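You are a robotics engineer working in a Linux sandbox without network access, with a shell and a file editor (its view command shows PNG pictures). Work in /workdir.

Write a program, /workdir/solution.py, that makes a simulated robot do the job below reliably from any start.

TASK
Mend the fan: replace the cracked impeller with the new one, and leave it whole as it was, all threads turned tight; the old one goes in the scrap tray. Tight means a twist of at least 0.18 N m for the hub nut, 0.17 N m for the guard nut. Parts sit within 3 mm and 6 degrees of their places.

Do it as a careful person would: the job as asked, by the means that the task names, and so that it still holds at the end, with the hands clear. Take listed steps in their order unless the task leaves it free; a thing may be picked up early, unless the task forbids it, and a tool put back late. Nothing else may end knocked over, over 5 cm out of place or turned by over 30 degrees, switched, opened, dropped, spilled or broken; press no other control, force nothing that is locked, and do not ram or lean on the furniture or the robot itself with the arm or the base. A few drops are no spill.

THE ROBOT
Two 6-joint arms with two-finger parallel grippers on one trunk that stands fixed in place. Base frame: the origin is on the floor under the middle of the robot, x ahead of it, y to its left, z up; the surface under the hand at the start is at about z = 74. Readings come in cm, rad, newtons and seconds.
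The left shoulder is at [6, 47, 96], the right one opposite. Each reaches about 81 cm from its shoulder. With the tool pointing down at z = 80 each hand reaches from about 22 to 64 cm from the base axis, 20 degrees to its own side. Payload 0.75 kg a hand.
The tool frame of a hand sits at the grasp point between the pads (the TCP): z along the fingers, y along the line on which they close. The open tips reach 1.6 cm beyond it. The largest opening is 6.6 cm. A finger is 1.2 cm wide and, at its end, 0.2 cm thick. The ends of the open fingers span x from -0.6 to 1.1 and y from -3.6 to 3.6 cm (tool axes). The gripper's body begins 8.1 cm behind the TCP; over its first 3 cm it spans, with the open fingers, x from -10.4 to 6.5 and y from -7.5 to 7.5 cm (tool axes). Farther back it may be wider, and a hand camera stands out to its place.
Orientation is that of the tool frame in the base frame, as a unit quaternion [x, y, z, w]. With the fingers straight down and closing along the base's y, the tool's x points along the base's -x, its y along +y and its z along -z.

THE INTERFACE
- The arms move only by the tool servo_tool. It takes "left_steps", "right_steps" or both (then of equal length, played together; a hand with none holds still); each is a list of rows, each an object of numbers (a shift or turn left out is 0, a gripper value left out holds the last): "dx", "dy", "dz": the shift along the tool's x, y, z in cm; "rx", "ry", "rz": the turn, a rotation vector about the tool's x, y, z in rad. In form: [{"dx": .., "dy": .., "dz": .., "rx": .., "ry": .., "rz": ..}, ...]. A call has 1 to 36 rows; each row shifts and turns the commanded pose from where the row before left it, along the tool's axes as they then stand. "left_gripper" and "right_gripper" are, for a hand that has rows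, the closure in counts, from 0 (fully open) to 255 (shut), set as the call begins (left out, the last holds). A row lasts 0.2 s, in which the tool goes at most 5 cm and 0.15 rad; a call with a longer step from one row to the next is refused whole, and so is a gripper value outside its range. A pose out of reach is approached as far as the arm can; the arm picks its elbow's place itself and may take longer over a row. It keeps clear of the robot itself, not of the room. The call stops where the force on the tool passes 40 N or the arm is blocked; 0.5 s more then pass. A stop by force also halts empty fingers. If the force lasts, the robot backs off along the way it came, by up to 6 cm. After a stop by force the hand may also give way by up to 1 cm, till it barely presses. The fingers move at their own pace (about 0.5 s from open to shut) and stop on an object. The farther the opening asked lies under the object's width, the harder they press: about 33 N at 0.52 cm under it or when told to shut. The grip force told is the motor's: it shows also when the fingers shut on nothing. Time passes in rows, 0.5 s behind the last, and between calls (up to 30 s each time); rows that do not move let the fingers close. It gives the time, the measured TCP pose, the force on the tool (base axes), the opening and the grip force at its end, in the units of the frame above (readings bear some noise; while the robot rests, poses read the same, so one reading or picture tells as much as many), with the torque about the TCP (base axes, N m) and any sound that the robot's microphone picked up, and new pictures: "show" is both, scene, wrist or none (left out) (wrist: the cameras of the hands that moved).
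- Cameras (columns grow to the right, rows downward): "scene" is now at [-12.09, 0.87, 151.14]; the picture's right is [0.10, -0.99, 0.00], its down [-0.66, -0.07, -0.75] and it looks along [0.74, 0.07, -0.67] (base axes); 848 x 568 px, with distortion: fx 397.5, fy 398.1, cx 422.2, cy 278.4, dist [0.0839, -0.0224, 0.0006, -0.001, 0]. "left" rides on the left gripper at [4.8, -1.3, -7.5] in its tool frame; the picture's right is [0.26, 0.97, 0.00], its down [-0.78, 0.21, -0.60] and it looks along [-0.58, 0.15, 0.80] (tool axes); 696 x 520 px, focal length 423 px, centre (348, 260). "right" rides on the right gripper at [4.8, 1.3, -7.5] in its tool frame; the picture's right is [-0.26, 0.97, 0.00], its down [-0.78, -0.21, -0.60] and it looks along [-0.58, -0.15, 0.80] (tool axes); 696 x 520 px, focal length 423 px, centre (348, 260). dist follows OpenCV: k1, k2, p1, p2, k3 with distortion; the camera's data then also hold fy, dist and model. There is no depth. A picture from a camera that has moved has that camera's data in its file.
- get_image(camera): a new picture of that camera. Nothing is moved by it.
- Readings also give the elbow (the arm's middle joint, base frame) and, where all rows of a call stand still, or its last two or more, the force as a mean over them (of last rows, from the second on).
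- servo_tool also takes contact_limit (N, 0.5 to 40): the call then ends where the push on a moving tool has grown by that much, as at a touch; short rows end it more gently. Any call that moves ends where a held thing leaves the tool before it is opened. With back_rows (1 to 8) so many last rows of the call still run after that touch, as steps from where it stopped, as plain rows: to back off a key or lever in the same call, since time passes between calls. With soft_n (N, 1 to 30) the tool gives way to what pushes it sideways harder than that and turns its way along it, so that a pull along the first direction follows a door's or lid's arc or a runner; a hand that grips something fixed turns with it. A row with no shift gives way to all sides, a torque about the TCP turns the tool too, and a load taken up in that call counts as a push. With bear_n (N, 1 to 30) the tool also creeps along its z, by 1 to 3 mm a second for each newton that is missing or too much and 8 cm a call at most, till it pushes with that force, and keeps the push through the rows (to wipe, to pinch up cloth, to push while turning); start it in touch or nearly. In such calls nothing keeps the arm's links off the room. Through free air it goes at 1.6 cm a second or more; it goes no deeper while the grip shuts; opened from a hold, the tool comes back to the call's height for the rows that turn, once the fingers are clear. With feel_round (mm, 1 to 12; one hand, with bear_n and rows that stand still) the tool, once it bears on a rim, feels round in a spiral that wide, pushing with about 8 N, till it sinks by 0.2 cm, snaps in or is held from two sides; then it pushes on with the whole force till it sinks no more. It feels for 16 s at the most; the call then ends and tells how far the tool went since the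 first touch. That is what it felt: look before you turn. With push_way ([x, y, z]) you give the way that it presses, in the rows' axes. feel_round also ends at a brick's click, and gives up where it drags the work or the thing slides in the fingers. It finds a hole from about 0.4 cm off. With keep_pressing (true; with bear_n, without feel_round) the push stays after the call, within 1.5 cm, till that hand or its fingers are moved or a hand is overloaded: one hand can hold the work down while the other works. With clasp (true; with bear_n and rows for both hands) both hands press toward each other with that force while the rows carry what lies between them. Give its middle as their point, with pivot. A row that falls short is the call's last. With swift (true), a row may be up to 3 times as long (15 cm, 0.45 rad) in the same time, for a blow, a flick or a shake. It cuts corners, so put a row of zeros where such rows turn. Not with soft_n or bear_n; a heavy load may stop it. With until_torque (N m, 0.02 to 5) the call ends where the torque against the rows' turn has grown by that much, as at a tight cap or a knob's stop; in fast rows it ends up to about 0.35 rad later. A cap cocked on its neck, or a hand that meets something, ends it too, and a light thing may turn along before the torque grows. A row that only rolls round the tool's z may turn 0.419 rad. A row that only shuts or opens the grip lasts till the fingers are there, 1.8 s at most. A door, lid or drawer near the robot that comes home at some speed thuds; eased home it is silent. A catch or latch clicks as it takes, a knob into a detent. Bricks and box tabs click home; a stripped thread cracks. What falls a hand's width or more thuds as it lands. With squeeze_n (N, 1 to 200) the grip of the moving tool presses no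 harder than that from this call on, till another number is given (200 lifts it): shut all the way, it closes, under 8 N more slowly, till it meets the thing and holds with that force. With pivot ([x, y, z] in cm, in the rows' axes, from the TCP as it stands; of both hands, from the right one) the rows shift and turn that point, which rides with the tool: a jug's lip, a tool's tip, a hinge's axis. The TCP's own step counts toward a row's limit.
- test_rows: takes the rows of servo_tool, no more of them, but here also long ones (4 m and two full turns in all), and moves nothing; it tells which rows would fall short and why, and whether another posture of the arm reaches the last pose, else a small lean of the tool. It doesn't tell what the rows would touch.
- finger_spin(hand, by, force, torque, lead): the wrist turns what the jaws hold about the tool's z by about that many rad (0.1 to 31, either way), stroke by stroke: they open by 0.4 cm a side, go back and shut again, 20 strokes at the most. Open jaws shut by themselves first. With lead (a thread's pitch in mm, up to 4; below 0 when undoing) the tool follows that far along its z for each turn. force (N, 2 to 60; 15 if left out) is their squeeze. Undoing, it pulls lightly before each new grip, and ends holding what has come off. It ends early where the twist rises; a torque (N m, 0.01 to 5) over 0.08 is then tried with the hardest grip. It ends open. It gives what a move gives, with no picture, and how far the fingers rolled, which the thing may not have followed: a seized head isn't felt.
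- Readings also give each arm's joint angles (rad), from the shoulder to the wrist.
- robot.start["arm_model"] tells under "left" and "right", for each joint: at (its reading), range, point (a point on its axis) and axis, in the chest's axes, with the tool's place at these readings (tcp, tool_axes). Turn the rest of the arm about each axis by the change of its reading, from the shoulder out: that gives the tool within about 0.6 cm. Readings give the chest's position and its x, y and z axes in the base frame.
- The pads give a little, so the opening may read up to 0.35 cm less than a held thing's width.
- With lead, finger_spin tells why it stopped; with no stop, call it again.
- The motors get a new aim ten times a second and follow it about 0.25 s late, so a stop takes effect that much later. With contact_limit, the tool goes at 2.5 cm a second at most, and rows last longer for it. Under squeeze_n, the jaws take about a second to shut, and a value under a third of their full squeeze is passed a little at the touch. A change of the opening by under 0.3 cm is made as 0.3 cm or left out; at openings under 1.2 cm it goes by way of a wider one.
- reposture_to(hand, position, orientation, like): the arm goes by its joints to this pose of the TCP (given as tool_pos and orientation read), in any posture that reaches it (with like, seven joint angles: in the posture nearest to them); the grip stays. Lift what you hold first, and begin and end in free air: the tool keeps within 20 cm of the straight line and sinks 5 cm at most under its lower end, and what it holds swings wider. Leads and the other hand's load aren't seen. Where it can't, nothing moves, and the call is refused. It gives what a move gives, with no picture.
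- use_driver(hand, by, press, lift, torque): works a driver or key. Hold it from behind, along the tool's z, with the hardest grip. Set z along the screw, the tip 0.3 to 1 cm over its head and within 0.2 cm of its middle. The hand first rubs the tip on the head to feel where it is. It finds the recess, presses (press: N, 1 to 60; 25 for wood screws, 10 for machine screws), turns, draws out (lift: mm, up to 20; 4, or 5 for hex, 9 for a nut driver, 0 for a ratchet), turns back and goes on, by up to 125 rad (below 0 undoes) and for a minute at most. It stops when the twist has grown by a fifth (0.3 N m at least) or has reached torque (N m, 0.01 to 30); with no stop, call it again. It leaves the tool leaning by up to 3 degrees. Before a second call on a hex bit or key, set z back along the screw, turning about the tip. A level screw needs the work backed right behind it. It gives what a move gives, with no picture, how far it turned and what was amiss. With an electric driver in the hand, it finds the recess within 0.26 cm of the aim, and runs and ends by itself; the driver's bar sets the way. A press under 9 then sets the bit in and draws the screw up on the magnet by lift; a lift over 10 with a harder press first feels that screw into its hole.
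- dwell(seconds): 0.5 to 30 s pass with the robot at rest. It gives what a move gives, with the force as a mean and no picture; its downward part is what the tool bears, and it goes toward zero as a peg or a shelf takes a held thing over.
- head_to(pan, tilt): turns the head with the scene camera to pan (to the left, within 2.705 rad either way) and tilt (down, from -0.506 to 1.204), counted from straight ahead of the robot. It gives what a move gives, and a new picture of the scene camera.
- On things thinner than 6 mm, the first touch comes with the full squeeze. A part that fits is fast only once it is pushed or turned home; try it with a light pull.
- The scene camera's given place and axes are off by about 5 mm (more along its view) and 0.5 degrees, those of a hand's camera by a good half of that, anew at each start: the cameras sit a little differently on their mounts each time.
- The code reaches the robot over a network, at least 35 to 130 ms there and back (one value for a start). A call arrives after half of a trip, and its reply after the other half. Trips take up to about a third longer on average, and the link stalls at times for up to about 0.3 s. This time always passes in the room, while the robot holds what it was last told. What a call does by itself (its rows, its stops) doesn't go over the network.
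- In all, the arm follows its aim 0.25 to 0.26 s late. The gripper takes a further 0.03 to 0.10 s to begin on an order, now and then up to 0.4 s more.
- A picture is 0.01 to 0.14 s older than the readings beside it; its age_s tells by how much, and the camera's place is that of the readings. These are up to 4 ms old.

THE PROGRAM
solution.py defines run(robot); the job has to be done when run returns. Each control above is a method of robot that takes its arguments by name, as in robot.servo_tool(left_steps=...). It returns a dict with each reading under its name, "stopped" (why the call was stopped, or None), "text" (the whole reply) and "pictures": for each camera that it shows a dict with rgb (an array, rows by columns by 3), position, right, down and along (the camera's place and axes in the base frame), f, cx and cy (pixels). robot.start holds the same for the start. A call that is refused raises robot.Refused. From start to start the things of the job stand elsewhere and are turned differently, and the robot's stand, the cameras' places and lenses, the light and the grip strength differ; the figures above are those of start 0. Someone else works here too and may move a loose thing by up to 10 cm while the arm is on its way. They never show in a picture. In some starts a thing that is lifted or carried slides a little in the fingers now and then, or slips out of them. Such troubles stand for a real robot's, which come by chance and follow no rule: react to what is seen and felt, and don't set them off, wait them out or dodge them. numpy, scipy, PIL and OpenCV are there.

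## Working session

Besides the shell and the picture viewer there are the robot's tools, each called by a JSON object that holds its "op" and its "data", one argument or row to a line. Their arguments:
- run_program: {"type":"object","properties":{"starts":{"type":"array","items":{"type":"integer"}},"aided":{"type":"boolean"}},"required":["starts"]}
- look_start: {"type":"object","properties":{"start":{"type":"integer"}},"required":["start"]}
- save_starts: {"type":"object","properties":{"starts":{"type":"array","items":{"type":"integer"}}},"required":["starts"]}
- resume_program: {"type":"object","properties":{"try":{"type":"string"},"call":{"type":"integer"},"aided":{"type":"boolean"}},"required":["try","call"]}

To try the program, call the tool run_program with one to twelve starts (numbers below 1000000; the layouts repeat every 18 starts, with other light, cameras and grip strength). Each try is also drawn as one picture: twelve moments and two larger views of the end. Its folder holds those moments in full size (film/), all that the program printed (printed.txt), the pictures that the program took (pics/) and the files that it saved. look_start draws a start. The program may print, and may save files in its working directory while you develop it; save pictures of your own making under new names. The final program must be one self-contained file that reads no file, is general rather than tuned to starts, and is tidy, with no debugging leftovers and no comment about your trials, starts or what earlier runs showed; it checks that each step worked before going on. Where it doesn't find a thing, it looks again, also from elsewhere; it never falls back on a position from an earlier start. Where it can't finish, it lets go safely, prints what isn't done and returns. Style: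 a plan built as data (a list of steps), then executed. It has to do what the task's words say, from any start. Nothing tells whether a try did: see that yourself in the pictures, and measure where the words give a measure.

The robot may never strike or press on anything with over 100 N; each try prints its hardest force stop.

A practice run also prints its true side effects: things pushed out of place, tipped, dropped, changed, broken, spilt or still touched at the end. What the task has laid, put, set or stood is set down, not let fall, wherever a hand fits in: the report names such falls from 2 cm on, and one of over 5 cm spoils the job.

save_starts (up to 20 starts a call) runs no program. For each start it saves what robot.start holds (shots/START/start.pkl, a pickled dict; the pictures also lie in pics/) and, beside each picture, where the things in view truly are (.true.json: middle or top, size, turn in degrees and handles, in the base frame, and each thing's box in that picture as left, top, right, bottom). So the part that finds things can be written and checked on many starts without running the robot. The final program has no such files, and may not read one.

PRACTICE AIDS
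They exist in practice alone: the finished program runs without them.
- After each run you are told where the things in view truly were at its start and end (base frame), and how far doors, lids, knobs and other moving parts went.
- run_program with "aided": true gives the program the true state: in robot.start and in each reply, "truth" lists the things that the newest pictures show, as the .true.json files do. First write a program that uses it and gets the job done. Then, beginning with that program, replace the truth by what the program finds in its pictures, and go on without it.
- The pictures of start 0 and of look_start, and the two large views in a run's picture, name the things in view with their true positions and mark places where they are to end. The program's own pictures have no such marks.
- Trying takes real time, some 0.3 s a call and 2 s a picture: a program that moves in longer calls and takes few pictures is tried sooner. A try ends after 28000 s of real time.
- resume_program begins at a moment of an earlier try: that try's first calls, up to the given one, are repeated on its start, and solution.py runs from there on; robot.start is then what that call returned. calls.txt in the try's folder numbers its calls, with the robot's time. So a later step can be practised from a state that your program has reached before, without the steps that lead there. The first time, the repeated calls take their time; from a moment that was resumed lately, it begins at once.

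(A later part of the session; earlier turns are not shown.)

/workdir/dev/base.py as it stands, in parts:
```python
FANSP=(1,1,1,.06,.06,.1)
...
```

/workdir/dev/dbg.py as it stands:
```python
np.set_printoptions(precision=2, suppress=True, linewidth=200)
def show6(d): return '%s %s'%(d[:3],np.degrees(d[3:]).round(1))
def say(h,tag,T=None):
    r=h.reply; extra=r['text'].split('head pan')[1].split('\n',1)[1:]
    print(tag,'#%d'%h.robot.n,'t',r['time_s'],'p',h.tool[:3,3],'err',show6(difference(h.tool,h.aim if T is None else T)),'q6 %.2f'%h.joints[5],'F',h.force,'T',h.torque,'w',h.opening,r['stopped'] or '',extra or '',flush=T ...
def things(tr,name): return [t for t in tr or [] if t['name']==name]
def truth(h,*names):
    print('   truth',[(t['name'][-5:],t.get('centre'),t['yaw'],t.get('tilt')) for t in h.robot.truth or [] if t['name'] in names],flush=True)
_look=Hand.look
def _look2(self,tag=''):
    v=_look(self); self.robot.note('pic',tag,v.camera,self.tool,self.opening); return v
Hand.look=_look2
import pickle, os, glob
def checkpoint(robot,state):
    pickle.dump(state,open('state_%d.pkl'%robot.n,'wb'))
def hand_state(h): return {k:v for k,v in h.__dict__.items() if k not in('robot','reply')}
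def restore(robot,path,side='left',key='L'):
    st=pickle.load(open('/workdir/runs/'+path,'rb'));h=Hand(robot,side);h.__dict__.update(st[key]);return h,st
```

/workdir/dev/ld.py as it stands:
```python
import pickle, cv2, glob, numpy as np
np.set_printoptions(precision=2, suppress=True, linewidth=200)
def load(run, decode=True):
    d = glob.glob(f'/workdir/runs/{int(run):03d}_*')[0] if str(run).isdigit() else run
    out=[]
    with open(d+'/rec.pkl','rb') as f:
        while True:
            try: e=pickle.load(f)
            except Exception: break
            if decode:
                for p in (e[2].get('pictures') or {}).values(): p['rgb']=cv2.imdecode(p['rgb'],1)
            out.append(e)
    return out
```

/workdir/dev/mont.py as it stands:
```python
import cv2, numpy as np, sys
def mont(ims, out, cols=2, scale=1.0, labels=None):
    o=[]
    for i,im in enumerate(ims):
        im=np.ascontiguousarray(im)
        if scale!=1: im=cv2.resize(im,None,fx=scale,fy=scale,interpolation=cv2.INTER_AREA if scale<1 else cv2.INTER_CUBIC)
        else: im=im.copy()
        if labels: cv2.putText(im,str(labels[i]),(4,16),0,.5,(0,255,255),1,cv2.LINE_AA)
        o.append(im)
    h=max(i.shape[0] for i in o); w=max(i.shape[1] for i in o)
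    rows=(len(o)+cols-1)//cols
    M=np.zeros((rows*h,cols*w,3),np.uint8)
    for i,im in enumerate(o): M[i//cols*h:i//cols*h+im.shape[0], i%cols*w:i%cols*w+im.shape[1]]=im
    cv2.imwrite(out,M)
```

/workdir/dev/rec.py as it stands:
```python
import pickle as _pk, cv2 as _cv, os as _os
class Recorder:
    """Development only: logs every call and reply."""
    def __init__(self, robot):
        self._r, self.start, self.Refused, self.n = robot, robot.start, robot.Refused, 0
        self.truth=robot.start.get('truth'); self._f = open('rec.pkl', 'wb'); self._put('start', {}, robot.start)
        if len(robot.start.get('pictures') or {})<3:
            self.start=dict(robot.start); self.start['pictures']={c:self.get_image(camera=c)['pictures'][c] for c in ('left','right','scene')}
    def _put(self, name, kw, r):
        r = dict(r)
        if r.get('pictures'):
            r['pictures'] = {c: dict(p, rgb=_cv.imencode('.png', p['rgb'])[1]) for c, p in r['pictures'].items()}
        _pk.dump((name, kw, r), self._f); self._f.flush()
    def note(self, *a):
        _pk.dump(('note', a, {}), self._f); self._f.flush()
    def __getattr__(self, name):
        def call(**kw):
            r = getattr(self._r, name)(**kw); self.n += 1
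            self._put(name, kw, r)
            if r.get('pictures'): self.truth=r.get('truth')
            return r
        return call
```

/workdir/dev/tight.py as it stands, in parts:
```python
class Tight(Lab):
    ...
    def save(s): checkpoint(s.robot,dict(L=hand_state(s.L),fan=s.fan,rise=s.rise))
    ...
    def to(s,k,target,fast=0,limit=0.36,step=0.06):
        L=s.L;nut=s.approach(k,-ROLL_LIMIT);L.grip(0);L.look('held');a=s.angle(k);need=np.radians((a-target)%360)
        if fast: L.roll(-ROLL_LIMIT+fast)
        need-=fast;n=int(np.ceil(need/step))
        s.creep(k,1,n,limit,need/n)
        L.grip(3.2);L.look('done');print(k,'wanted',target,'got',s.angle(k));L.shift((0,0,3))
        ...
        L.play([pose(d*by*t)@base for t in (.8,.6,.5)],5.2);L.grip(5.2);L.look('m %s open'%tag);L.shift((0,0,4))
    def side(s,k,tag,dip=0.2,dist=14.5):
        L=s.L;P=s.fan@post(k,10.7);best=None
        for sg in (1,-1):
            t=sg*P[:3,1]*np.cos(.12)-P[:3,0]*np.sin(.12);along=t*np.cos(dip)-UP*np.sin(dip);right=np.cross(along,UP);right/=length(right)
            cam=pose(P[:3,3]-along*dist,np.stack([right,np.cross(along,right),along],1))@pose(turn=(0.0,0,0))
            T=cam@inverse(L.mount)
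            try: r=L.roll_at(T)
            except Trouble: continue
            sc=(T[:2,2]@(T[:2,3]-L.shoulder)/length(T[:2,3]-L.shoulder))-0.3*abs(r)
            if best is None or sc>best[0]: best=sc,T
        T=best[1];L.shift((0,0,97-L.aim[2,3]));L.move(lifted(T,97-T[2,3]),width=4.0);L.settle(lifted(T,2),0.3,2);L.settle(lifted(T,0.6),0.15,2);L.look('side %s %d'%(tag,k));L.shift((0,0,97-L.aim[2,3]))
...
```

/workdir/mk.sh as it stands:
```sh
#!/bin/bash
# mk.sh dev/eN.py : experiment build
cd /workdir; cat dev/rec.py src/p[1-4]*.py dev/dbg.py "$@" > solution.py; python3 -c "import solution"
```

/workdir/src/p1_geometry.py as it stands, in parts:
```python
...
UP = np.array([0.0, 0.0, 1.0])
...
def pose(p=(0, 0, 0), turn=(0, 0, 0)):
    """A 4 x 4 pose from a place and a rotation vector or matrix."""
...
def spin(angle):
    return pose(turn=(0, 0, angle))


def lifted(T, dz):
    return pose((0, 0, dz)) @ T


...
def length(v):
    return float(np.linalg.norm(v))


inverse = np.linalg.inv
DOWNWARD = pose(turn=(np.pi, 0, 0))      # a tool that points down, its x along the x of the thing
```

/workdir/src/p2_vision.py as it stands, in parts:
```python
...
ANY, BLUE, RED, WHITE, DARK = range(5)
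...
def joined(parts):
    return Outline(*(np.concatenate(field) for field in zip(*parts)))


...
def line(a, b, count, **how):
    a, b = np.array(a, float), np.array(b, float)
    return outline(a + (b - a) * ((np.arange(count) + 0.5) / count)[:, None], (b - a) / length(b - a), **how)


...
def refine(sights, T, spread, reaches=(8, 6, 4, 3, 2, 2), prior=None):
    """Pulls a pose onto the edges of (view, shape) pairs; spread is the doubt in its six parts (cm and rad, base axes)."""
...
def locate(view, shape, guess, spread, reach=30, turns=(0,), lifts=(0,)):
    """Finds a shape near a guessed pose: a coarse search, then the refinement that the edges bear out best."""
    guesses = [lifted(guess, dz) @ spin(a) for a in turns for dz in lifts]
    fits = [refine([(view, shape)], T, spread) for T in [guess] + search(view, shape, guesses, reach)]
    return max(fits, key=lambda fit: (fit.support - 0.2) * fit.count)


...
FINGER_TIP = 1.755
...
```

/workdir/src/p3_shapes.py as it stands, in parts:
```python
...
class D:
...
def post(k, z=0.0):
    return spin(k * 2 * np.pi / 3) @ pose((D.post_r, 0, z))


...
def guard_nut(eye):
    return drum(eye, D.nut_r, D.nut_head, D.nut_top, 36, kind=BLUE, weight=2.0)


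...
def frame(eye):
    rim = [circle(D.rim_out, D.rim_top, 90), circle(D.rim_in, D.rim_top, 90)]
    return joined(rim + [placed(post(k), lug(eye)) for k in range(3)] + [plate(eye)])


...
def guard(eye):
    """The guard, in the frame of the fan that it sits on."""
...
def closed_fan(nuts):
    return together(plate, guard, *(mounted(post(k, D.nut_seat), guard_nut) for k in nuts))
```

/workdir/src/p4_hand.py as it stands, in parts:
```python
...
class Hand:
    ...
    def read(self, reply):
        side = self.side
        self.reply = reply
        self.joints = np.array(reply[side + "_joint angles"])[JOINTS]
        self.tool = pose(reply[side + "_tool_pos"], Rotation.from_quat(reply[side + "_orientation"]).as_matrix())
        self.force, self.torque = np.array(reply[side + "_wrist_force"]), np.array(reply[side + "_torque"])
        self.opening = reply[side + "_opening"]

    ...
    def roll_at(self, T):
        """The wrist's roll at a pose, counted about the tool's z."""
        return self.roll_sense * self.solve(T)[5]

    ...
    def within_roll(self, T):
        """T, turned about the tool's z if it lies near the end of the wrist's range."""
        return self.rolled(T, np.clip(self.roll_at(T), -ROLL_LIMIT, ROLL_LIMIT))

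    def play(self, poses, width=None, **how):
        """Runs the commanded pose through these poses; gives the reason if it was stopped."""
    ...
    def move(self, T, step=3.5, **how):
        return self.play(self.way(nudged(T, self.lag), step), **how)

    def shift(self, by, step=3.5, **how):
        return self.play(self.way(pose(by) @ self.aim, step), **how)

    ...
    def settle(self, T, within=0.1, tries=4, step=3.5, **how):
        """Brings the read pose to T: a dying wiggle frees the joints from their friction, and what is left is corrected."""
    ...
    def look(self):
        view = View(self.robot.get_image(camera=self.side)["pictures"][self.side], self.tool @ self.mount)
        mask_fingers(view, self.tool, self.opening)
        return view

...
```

View /workdir/v/a.png

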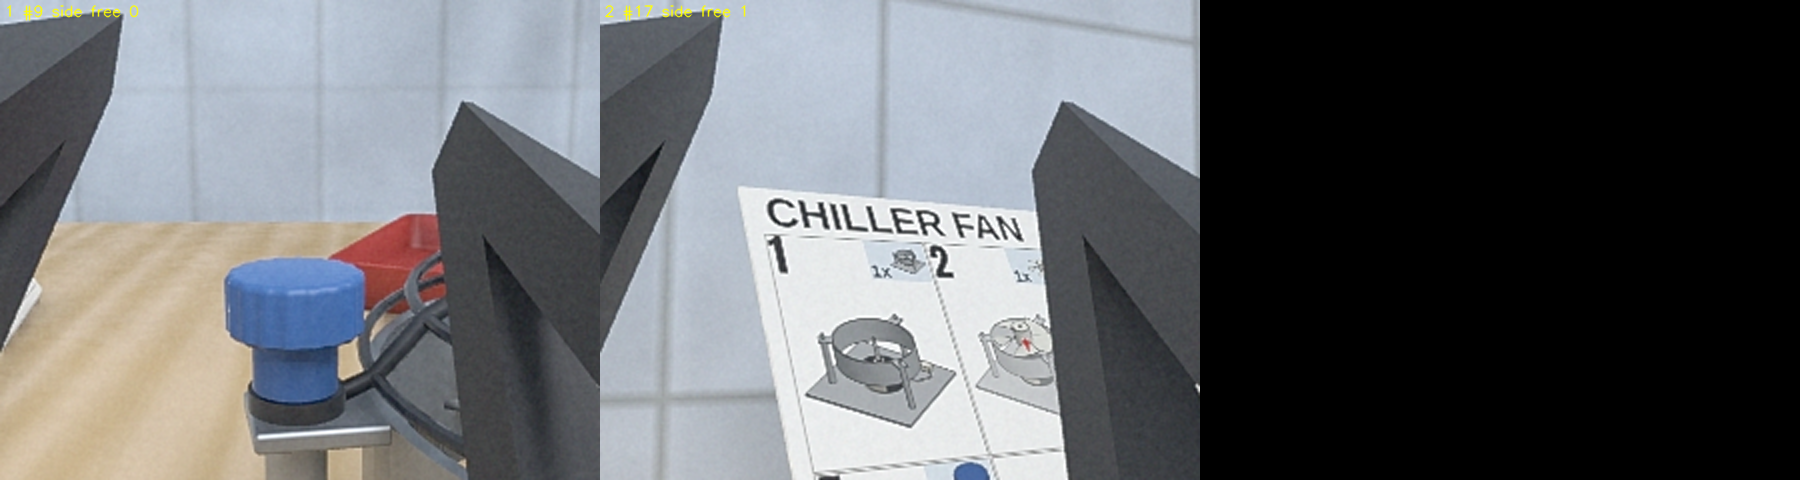

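```bash
cd /workdir && python3 dev/sh.py runs/047_start10 -t side -c 255,385,295,425 -s 8 -n 1 -g 0.55 0:1
```

```text
(no output)
```

View /workdir/v/a.png

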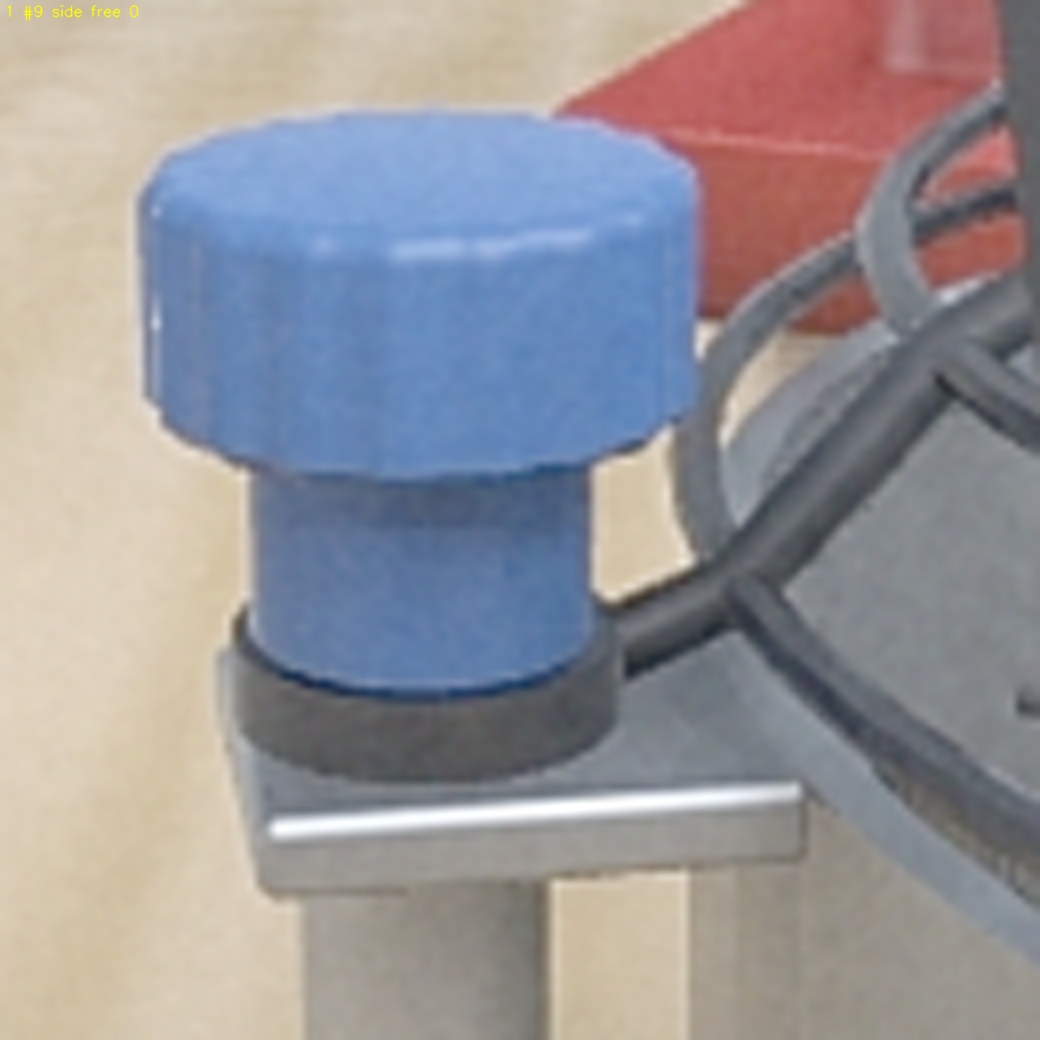

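```bash
cd /workdir
python3 - <<'E'
s=open('/workdir/dev/tight.py').read()
s=s[:s.index('    def side(')]+'''    def side(s,k,tag):
        L=s.L
        T=min((s.fan@post(k,12.3+FINGER_TIP)@spin(a)@DOWNWARD@pose((7,0,0)) for a in (np.pi/2,-np.pi/2)),key=lambda T:abs(length(T[:2,3]-L.shoulder)-38)+9*(abs(L.roll_at(T))>2.88))
        T=L.within_roll(T);L.move(lifted(T,4.5),width=6.6);L.settle(T,0.3,1);v=L.look('side %s %d'%(tag,k))
        a=locate(v,side_nut,s.fan@post(k,D.nut_seat+s.rise[k]),(.5,.5,.3,.001,.001,.001),24);N=a.pose
        P=pose(N[:3,3],(s.fan@post(k))[:3,:3])@pose((0,0,-D.nut_seat-s.rise[k]))
        b=refine([(v,eyelet)],P,(.15,.15,.001,.0001,.0001,.0001),reaches=(4,3,2,2,2))
        L.shift((0,0,4.5));return (inverse(P)@b.pose)[0,3]
    def sides(s,tag):
        x=np.array([s.side(k,tag) for k in range(3)]);print('SHIFT',tag,(x*100).round(0),'sum %.0f'%(100*x.sum()),flush=True)
    def poke(s,a,by=2.0):
        L=s.L;d=s.fan[:3,:3]@np.array([np.cos(np.radians(a)),np.sin(np.radians(a)),0])
        R=min((s.fan@spin(np.radians(a)+b)@DOWNWARD for b in (np.pi/2,-np.pi/2)),key=lambda T:abs(L.roll_at(lifted(T,18))))
        def at(z): return pose(s.fan[:3,3],R[:3,:3])@pose((0,0,-z-FINGER_TIP))
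        L.move(at(18),width=5.2);L.settle(at(15.5),0.2,2);s.fan=locate(L.look('knob'),closed_fan(s.on),s.fan,FANSP,24).pose
        L.settle(at(13.5),0.15);base=L.aim;p0=L.tool[:3,3]
        for i in range(1,9):
            L.play([pose(d*0.3*i)@base])
            if (L.tool[:3,3]-p0)@d>1.0: break
        print('poke',a,i,'%.2f'%((L.tool[:3,3]-p0)@d),'%.1f'%(L.force@d))
        L.play([pose(d*0.3*i*t)@base for t in (.6,.3,.2)]);L.shift((0,0,4))
def side_nut(eye): return joined([guard_nut(eye)]+[line(0.78*o+0.1*UP,0.78*o+0.45*UP,6,outward=o,kind=BLUE,weight=3.0) for o in (np.cross(UP,eye)/length(eye[:2])*sg for sg in (1,-1))])
'''
open('/workdir/dev/tight.py','w').write(s)
E
cat > dev/e38.py <<'E'
def run(robot):
    s=Tight(robot,'043_start10/state_58.pkl');L=s.L
    s.sides('free')
    s.poke(240);s.sides('p240')
    s.poke(60);s.sides('p60')
    s.to(2,8,1.0)
    s.sides('two');s.save()
    s.poke(180);s.sides('p180')
    s.to(0,-114,0.5)
    s.sides('zero');s.save()
    s.poke(300);s.sides('p300')
    s.to(1,128,1.0)
    s.sides('one')
E
./mk.sh dev/base.py dev/tight.py dev/e38.py
```

```text
(no output)
```

{"op": "resume_program", "data": {
  "try": "043_start10",
  "call": 1355,
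  "aided": true
}}

```text
start 10: the program ran to its end; ended at 2348 s after 287 calls; force stops 0; side effects: none; picture: runs/048_start10/film.png
truly, at the start (base frame, cm): fan frame middle [44.7, 23.4, 79.7], turned -74.0 degrees; new impeller middle [67.6, 50.6, 76.0], turned -39.0 degrees; fan guard middle [45.7, 23.7, 86.3], turned -74.0 degrees; hub nut middle [44.7, 23.4, 85.0], turned -74.0 degrees; guard nut middle [54.2, 26.1, 85.7], turned -74.0 degrees; guard nut middle [37.6, 30.3, 85.7], turned -74.0 degrees; guard nut middle [42.3, 13.8, 85.7], turned -74.0 degrees; cracked impeller middle [44.7, 23.4, 81.8], turned -74.0 degrees; fan scrap top [43.4, -19.7, 74.4], turned -112.0 degrees; scrap tray middle [43.4, -19.7, 75.7], turned -112.0 degrees
truly, at the end (base frame, cm): fan frame middle [45.9, 25.1, 79.7], turned -79.0 degrees; new impeller middle [45.8, 25.2, 81.8], turned -72.0 degrees; fan guard middle [46.9, 25.5, 86.3], turned -79.0 degrees; guard nut middle [39.3, 32.6, 85.7], turned 1.0 degrees; guard nut middle [42.7, 15.8, 85.7], turned 169.0 degrees; cracked impeller middle [31.4, 3.0, 76.0], turned -93.0 degrees; fan scrap top [43.4, -19.7, 74.4], turned -112.0 degrees; scrap tray middle [43.4, -19.7, 75.7], turned -112.0 degrees
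SHIFT free [ -3. -12.  14.] sum -0
poke 240 8 0.68 -4.9
SHIFT p240 [ -0. -12.  16.] sum 4
poke 60 8 0.77 -4.8
SHIFT p60 [ 3.  7. -9.] sum 1
TURN 2 138:10 134:6 131:10 127:2 124:7 120:7 117:5 114:6 111:8 107:3 104:8 100:6 97:6 93:4 90:6 86:6 83:3 80:9 77:8 73:7 69:9 66:6 63:5 59:6 56:11 52:6 49:10 45:9 42:4 38:7 35:3 32:8 28:5 25:7 21:6 18:9 15:14 11:19 8:26 -> 8.0
2 wanted 8 got 8.0
SHIFT two [-0.  5. -5.] sum -0
poke 180 8 0.78 -12.8
SHIFT p180 [  4.   4. -13.] sum -5
TURN 0 46:7 42:5 39:6 35:4 32:8 29:6 25:7 22:4 18:3 15:8 12:7 8:6 5:9 2:5 -2:3 -5:7 -9:10 -12:8 -15:3 -19:6 -22:7 -25:6 -29:6 -32:3 -35:10 -39:5 -42:5 -46:2 -49:19 -52:47 -> -52.0
0 wanted -114 got -52.0
SHIFT zero [4. 3. 1.] sum 8
poke 300 8 0.75 -21.7
SHIFT p300 [  3.   5. -12.] sum -4
TURN 1 -43:34 -47:41 -> -40.0
1 wanted 128 got -40.0
SHIFT one [  5.   8. -13.] sum 0
```

```bash
cd /workdir
ls -d runs/026*; for r in runs/026*; do cut -c1-330 $r/printed.txt | head -14; done; for r in runs/030*; do grep TURN $r/printed.txt | cut -c1-330; done; for r in runs/018*; do cut -c1-700 $r/printed.txt | head -12; done
```

```text
runs/026_start1
runs/026_start10
runs/026_start3
first F [2. 1. 1.] M [ 0.04 -0.26  0.01] 5:12 10:10 15:4 20:7 25:17 29:44 35:29 40:8 45:4 -> 41.0
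none down F [-0. -1. -1.] M [-0.03  0.06  0.03] 38:3 36:9 33:18 32:38 29:48 25:15 23:11 20:7 18:7 15:8 -> 16.0
none up F [ 1. -0.  3.] M [ 0.02 -0.12  0.08] 18:5 20:6 23:12 25:24 28:23 30:40 33:43 35:39 38:10 41:4 44:14 46:7 -> 40.0
out tilt down F [3. 1. 8.] M [ 0.01 -0.74 -0.  ] 38:6 36:4 33:20 31:44 29:37 25:10 23:8 19:2 17:3 15:4 -> 16.0
out tilt up F [3. 0. 9.] M [-0.21 -0.72  0.08] 18:9 20:5 23:6 26:18 28:32 31:33 33:40 35:40 39:28 42:3 45:7 47:9 -> 41.0
in tilt down F [ 2.  2. -0.] M [0.08 0.52 0.03] 39:8 37:5 34:16 32:35 29:43 26:16 24:9 21:7 18:7 16:5 -> 16.0
in tilt up F [2. 1. 2.] M [ 0.19  0.48 -0.  ] 18:4 21:4 24:13 26:15 29:28 31:33 34:35 37:24 39:5 42:6 45:4 48:7 -> 41.0
pull down F [ -4.   0. -17.] M [-0.01  0.03 -0.01] 39:7 36:4 34:7 31:14 28:28 25:11 22:5 20:8 17:1 14:5 -> 17.0
pull up F [ -5.   0. -16.] M [-0.11  0.01  0.01] 19:8 21:5 24:6 26:18 28:26 31:27 33:35 36:23 39:10 41:8 44:8 46:8 -> 41.0
push down F [-4. -1. -6.] M [-0.08  0.2   0.  ] 40:1 39:2 35:7 33:2 31:7 29:3 27:1 24:3 20:71 17:36 -> 18.0
Traceback (most recent call last):
first F [ 0.  1. -0.] M [0.02 0.02 0.01] 4:15 9:8 14:7 19:10 24:18 28:47 33:37 39:8 43:3 -> 40.0
none down F [-0. -0.  0.] M [ 0.06 -0.03  0.02] 38:4 36:9 33:27 31:38 29:44 26:34 23:8 21:9 18:7 15:5 -> 19.0
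none up F [0. 1. 2.] M [-0.13 -0.19  0.05] 21:6 23:9 25:18 28:28 30:33 32:37 35:41 37:44 41:11 44:3 46:3 -> 38.0
out tilt down F [ 3. -0.  7.] M [ 0.03 -0.65 -0.03] 35:3 33:22 30:33 29:37 26:44 23:12 20:9 17:4 15:6 -> 19.0
out tilt up F [ 1. -0.  6.] M [-0.16 -0.64  0.04] 21:11 24:4 26:12 28:30 31:30 33:37 35:38 39:11 41:9 43:7 46:3 -> 41.0
in tilt down F [3. 1. 1.] M [-0.01  0.54 -0.  ] 39:7 37:4 34:20 32:33 29:43 26:13 24:10 21:3 18:8 16:6 -> 17.0
in tilt up F [3. 1. 2.] M [0.2  0.47 0.02] 19:5 22:3 24:8 27:18 29:30 31:34 34:37 36:32 39:7 42:7 44:6 47:6 -> 42.0
pull down F [ -5.  -0. -17.] M [-0.07 -0.01  0.  ] 40:6 38:4 36:11 33:11 31:31 29:24 25:9 23:4 20:6 18:3 16:6 -> 16.0
pull up F [ -5.  -0. -16.] M [-0.13  0.01  0.04] 18:6 20:8 23:6 25:12 28:25 30:27 33:33 35:26 38:12 41:6 43:8 45:7 -> 43.0
Traceback (most recent call last):
first F [-0.  0.  1.] M [0.02 0.01 0.01] 4:18 9:12 13:5 19:6 23:17 27:49 33:9 38:7 43:6 -> 44.0
none down F [-2.  0.  1.] M [ 0.08 -0.08 -0.01] 42:5 40:3 38:4 35:15 33:33 31:49 29:23 26:15 24:8 21:6 18:6 16:10 -> 16.0
none up F [ 0.  0. -0.] M [0.11 0.26 0.09] 17:7 20:3 22:9 24:16 27:30 30:22 32:35 34:41 36:42 40:14 42:9 46:4 -> 38.0
out tilt down F [2. 1. 6.] M [-0.02 -0.65  0.04] 35:10 33:20 31:33 28:41 27:44 24:16 21:12 18:7 16:7 -> 20.0
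out tilt up F [ 1. -0.  6.] M [-0.18 -0.54  0.04] 22:6 24:7 26:19 28:29 31:33 33:38 36:21 38:10 41:9 43:6 45:4 -> 42.0
in tilt down F [ 2.  1. -0.] M [0.05 0.54 0.  ] 40:7 38:6 36:15 34:28 31:37 29:29 26:15 24:8 21:6 19:8 16:9 -> 16.0
in tilt up F [3. 1. 1.] M [0.19 0.45 0.04] 18:2 21:7 23:9 26:16 28:21 30:34 33:34 36:42 39:13 41:7 44:5 46:6 -> 41.0
pull down F [ -4.   1. -16.] M [-0.08  0.15 -0.01] 39:8 37:9 34:25 32:31 29:32 27:15 24:11 21:6 19:5 16:7 -> 18.0
pull up F [ -4.   0. -15.] M [-0.09  0.    0.03] 20:9 22:4 24:9 26:17 28:16 31:26 33:29 35:36 38:15 40:6 43:7 45:4 -> 41.0
push down F [-2. -1.  1.] M [ 0.01  0.12 -0.04] 39:6 37:4 35:10 32:20 30:31 27:33 24:3 21:10 20:10 17:0 -> 17.0
push up F [1. 1. 4.] M [-0.    0.07 -0.07] 18:14 20:3 22:1 24:5 25:10 27:14 30:9 33:15 34:4 37:5 40:7 43:2 -> 26.0
  again F [-2. -1.  0.] M [-0.02 -0.27  0.  ] 29:29 35:7 40:7 44:10 -> 44.0
outward down F [-15.  -2.   1.] M [ 0.07 -0.23  0.02] 42:0 39:2 37:4 34:11 33:31 31:26 27:12 26:4 23:3 21:7 19:7 17:9 -> 14.0
outward up F [-11.  -1.   1.] M [-0.01 -0.26  0.07] 15:3 18:6 20:4 22:7 25:13 27:23 29:26 32:1 34:7 36:10 38:7 41:8 43:6 -> 45.0
TURN 2 4:14 7:14 10:10 13:17 15:21 18:11 21:7 24:8 27:5 30:10 33:5 36:5 -> 36.0
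TURN 2 3:15 7:21 11:46 15:50 -> 11.0
TURN 2 10:20 12:37 15:36 18:47 21:52 24:11 27:10 30:3 33:5 36:6 39:8 41:5 -> 34.0
TURN 2 3:18 6:14 9:24 11:41 14:48 17:52 20:48 23:34 26:41 29:44 31:53 34:48 -> 14.0
TURN 2 11:24 13:36 16:44 19:30 23:10 25:9 28:7 31:9 34:7 37:2 40:8 43:4 -> 39.0
TURN 2 3:14 6:15 9:14 12:32 14:50 18:13 20:6 23:5 26:8 29:5 32:10 34:6 -> 35.0
TURN 2 3:13 7:18 11:45 14:52 -> 11.0
TURN 2 11:15 14:31 16:29 20:11 23:8 25:7 28:7 31:8 34:6 37:8 40:7 43:9 -> 42.0
TURN 2 3:10 7:19 11:43 14:54 -> 12.0
TURN 2 10:31 13:36 16:36 18:43 21:54 25:19 28:9 30:10 33:6 36:6 39:10 42:6 -> 35.0
cal -2.36 [-0.01  0.1   4.44] 0.9999820887903563
cal -0.79 [ 0.   -0.01  4.49] 0.9444444444313271
cal 0.79 [-0.03 -0.09  4.42] 0.9714775846929197
cal 2.36 [-0.18 -0.04  4.46] 0.8888888888765432
UNDO 1 0 [0.0, 0.0, 0.0, 0.0] -> [0.0, -32.0, 0.0, 0.0] roll 2.38 0.16 False
UNDO 1 1 [0.0, -31.0, 0.0, 0.0] -> [0.0, -62.0, 0.0, 0.0] roll -2.86 -0.06 False
UNDO 0 0 [0.0, -62.0, 0.0, 0.0] -> [-88.0, -62.0, 0.0, 0.0] roll 2.76 0.44 False
UNDO 0 1 [-88.0, -62.0, 0.0, 0.0] -> [-119.0, -62.0, 0.0, 0.0] roll -2.84 -0.1 False
UNDO 2 0 [-119.0, -62.0, 0.0, 0.0] -> [-119.0, -62.0, 12.0, 0.0] roll 2.56 0.14 True
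UNDO 2 1 [-119.0, -62.0, 12.0, 0.0] -> [-119.0, -63.0, 12.0, 0.0] roll 2.20 0.16 True
UNDO 2 2 [-119.0, -63.0, 11.0, 0.0] -> [-119.0, -63.0, 13.0, 0.0] roll 2.79 0.12 True
UNDO 2 3 [-119.0, -63.0, 13.0, 0.0] -> [-120.0, -63.0, 13.0, 0.0] roll 1.19 0.17 True
cal -2.36 [-0.11 -0.03  4.35] 0.9166666666539351
cal -0.79 [-0.17 -0.03  4.35] 0.9901135497485504
cal 0.79 [-0.08 -0.01  4.28] 0.9999999999861111
cal 2.36 [-0.16  0.    4.33] 0.9337430629335628
UNDO 1 0 [0.0, 0.0, 0.0, 0.0] -> [0.0, 29.0, 0.0, 0.0] roll 2.35 0.13 True
UNDO 1 1 [0.0, 29.0, 0.0, 0.0] -> [0.0, -2.0, 0.0, 0.0] roll -2.86 -0.08 False
UNDO 1 2 [0.0, -2.0, 0.0, 0.0] -> [0.0, -33.0, 0.0, 0.0] roll -2.85 -0.04 False
UNDO 0 0 [0.0, -33.0, 0.0, 0.0] -> [-87.0, -33.0, 0.0, 0.0] roll 2.49 0.41 False
UNDO 0 1 [-87.0, -33.0, 0.0, 0.0] -> [-119.0, -33.0, 0.0, 0.0] roll -2.84 -0.06 False
UNDO 2 0 [-118.0, -33.0, 0.0, 0.0] -> [-118.0, -33.0, 12.0, 0.0] roll 2.62 0.14 True
UNDO 2 1 [-118.0, -33.0, 11.0, 0.0] -> [-118.0, -33.0, 12.0, 0.0] roll 2.66 0.14 True
UNDO 2 2 [-118.0, -33.0, 12.0, 0.0] -> [-118.0, -33.0, 13.0, 0.0] roll 2.28 0.13 True
cal -2.36 [-0.25 -0.    4.53] 0.9165192676787768
cal -0.79 [-0.07  0.16  4.54] 0.9802831411225543
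cal 0.79 [ 0.12 -0.01  4.48] 0.9999999999861111
cal 2.36 [-0.09 -0.18  4.51] 0.8888888888765432
UNDO 1 0 [0.0, 0.0, 0.0, 0.0] -> [0.0, -38.0, 0.0, 0.0] roll 2.34 0.08 False
UNDO 1 1 [0.0, -38.0, 0.0, 0.0] -> [0.0, -69.0, 0.0, 0.0] roll -2.86 -0.05 False
UNDO 0 0 [0.0, -69.0, 0.0, 0.0] -> [2.0, -69.0, 0.0, 0.0] roll 2.80 0.32 True
UNDO 0 1 [2.0, -69.0, 0.0, 0.0] -> [-31.0, -69.0, 0.0, 0.0] roll -2.85 -0.06 False
UNDO 0 2 [-31.0, -69.0, 0.0, 0.0] -> [-63.0, -69.0, 0.0, 0.0] roll -2.84 -0.02 False
UNDO 2 0 [-63.0, -69.0, 0.0, 0.0] -> [-63.0, -69.0, 10.0, 0.0] roll 2.67 0.16 True
UNDO 2 1 [-63.0, -69.0, 9.0, 0.0] -> [-63.0, -69.0, 11.0, 0.0] roll 2.66 0.13 True
UNDO 2 2 [-63.0, -69.0, 11.0, 0.0] -> [-63.0, -69.0, 11.0, 0.0] roll 2.31 0.14 True
```

```bash
cd /workdir && cat > dev/e39.py <<'E'
def run(robot):
    s=Tight(robot,'043_start10/state_58.pkl');L=s.L
    s.poke(60);s.to(2,29,2.2)
    s.poke(300);s.sides('p300');s.to(1,160,1.6)
    s.poke(180);s.sides('p180');s.to(0,-99,1.6)
    s.poke(300);s.sides('p300');s.save()
    s.to(1,130)
    s.to(0,-118)
    s.to(2,5);s.sides('end')
E
./mk.sh dev/base.py dev/tight.py dev/e39.py
```

```text
(no output)
```

{"op": "resume_program", "data": {
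  "try": "043_start10",
  "call": 1355,
  "aided": true
}}

```text
start 10: the program ran to its end; ended at 2328 s after 297 calls; force stops 0; side effects: none; picture: runs/049_start10/film.png
truly, at the start (base frame, cm): fan frame middle [44.7, 23.4, 79.7], turned -74.0 degrees; new impeller middle [67.6, 50.6, 76.0], turned -39.0 degrees; fan guard middle [45.7, 23.7, 86.3], turned -74.0 degrees; hub nut middle [44.7, 23.4, 85.0], turned -74.0 degrees; guard nut middle [54.2, 26.1, 85.7], turned -74.0 degrees; guard nut middle [37.6, 30.3, 85.7], turned -74.0 degrees; guard nut middle [42.3, 13.8, 85.7], turned -74.0 degrees; cracked impeller middle [44.7, 23.4, 81.8], turned -74.0 degrees; fan scrap top [43.4, -19.7, 74.4], turned -112.0 degrees; scrap tray middle [43.4, -19.7, 75.7], turned -112.0 degrees
truly, at the end (base frame, cm): fan frame middle [46.0, 25.1, 79.7], turned -79.0 degrees; new impeller middle [45.9, 25.1, 81.8], turned -73.0 degrees; fan guard middle [47.0, 25.3, 86.3], turned -79.0 degrees; hub nut middle [46.0, 25.1, 85.0], turned -110.0 degrees; guard nut middle [55.7, 26.9, 85.7], turned 165.0 degrees; guard nut middle [39.5, 32.6, 85.7], turned 178.0 degrees; guard nut middle [42.7, 15.8, 85.7], turned 167.0 degrees; cracked impeller middle [31.4, 3.0, 76.0], turned -93.0 degrees; fan scrap top [43.4, -19.7, 74.4], turned -112.0 degrees; scrap tray middle [43.4, -19.7, 75.7], turned -112.0 degrees
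poke 60 8 0.91 -4.4
TURN 2 70:7 66:6 63:6 60:3 56:7 53:2 50:8 47:4 43:4 40:9 36:9 33:9 30:4 -> 29.0
2 wanted 29 got 29.0
poke 300 6 1.05 -8.7
SHIFT p300 [ 8. -8.  1.] sum 0
TURN 1 -130:7 -134:4 -137:4 -140:8 -143:11 -147:5 -150:11 -154:2 -156:9 -160:6 -163:6 -167:5 -170:8 -173:4 -177:8 -179:8 -183:6 -186:6 -190:5 -193:4 -196:6 -200:9 -> 161.0
1 wanted 160 got 161.0
poke 180 8 1.01 -11.7
SHIFT p180 [ -2. -14.   2.] sum -15
TURN 0 -17:4 -21:6 -24:6 -28:6 -31:6 -34:6 -38:4 -41:7 -45:6 -48:3 -51:2 -55:7 -58:6 -61:6 -65:4 -68:9 -71:6 -75:4 -78:9 -82:3 -85:3 -88:3 -92:6 -95:10 -98:9 -> -99.0
0 wanted -99 got -99.0
poke 300 8 0.81 -21.3
SHIFT p300 [-2. -6.  2.] sum -6
TURN 1 157:8 154:8 151:9 147:13 144:16 141:13 138:27 134:31 131:38 -> 136.0
1 wanted 130 got 136.0
TURN 0 -102:9 -105:12 -108:16 -111:21 -114:24 -117:30 -> -116.0
0 wanted -118 got -117.0
TURN 2 26:6 23:7 19:11 16:15 13:13 9:23 6:26 -> 6.0
2 wanted 5 got 6.0
SHIFT end [-4. -5.  3.] sum -6
```

```bash
cd /workdir
python3 - <<'E'
import sys;sys.path.insert(0,'dev')
from mont import *
import pickle,cv2
ims=[pickle.load(open(f'shots/{s}/start.pkl','rb'))['pictures']['scene']['rgb'][60:480,60:800,::-1].copy() for s in (0,2,5,10,15,17)]
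mont(ims,'v/a.png',2,1.1,[0,2,5,10,15,17])
E
python3 - <<'E'
import json,numpy as np
for s in range(18):
    t=json.load(open(f'/workdir/shots/{s}/pics/000_scene.true.json'))['things']
    g=lambda n:[x for x in t if x['name']==n]
    f=g('fan frame')[0];print(s,'fan',f['centre'][:2],f['yaw']+90,'imp',g('new impeller')[0]['centre'][:2],'tray',g('scrap tray')[0]['centre'][:2],g('scrap tray')[0]['yaw'],'leaf',[(x['centre'],x['yaw'],x.get('size')) for x in g('leaflet')],{x['name'] for x in t}-{'fan frame','new impeller','scrap tray','leaflet','guard nut','hub nut','fan guard','cracked impeller','fan scrap'})
E
```

```text
0 fan [46.2, 12.3] -22.0 imp [46.9, 45.8] tray [43.3, -22.5] -118.0 leaf [] set()
1 fan [41.7, 22.0] 19.0 imp [52.4, 58.6] tray [37.0, -15.7] -89.0 leaf [([73.5, 12.2, 87.3], -105.0, [42.0, 19.3, 26.5])] set()
2 fan [43.2, 6.6] -17.0 imp [53.1, 45.7] tray [36.4, -22.1] -86.0 leaf [] set()
3 fan [40.3, 10.6] -1.0 imp [42.1, 39.6] tray [38.5, -18.6] -73.0 leaf [([68.0, 14.0, 87.3], -94.0, [42.0, 19.3, 26.5])] set()
4 fan [42.0, 5.8] 18.0 imp [41.7, 37.0] tray [37.2, -24.1] -91.0 leaf [([71.7, 3.8, 87.3], -102.0, [42.0, 19.3, 26.5])] set()
5 fan [45.9, 16.4] -26.0 imp [47.8, 45.2] tray [40.0, -12.1] -97.0 leaf [([75.3, 8.1, 87.3], -82.0, [42.0, 19.3, 26.5])] set()
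6 fan [46.7, 9.0] -33.0 imp [41.2, 35.9] tray [44.4, -24.6] -83.0 leaf [] set()
7 fan [41.9, 10.3] -24.0 imp [50.1, 44.4] tray [39.0, -17.6] -77.0 leaf [] set()
8 fan [43.3, 16.9] -46.0 imp [48.2, 54.4] tray [37.3, -16.5] -103.0 leaf [([71.2, 18.3, 87.3], -91.0, [42.0, 19.3, 26.5])] set()
9 fan [39.2, 12.1] 28.0 imp [36.5, 38.3] tray [42.1, -22.1] -121.0 leaf [([68.0, 16.1, 87.3], -91.0, [42.0, 19.3, 26.5])] set()
10 fan [44.7, 23.4] 16.0 imp [67.6, 50.6] tray [43.4, -19.7] -112.0 leaf [] set()
11 fan [38.8, 5.1] -62.0 imp [34.7, 42.7] tray [39.6, -25.7] -117.0 leaf [] set()
12 fan [37.2, 10.9] -21.0 imp [34.3, 43.9] tray [43.5, -17.1] -87.0 leaf [([65.5, 24.4, 87.3], -84.0, [42.0, 19.3, 26.5])] set()
13 fan [43.5, 16.4] -36.0 imp [52.3, 42.8] tray [46.4, -18.1] -81.0 leaf [] set()
14 fan [41.7, 9.4] 3.0 imp [39.5, 38.4] tray [41.8, -25.2] -64.0 leaf [([75.2, 7.6, 87.3], -86.0, [42.0, 19.3, 26.5])] set()
15 fan [35.5, -0.5] 1.0 imp [37.8, 28.5] tray [36.9, -30.0] -86.0 leaf [([72.0, 7.4, 87.3], -88.0, [42.0, 19.3, 26.5])] set()
16 fan [38.4, 7.4] 29.0 imp [51.4, 34.4] tray [45.6, -26.2] -86.0 leaf [([70.2, -6.0, 87.3], -89.0, [42.0, 19.3, 26.5])] set()
17 fan [46.9, 13.2] -30.0 imp [48.2, 46.0] tray [42.2, -16.0] -110.0 leaf [] set()
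```

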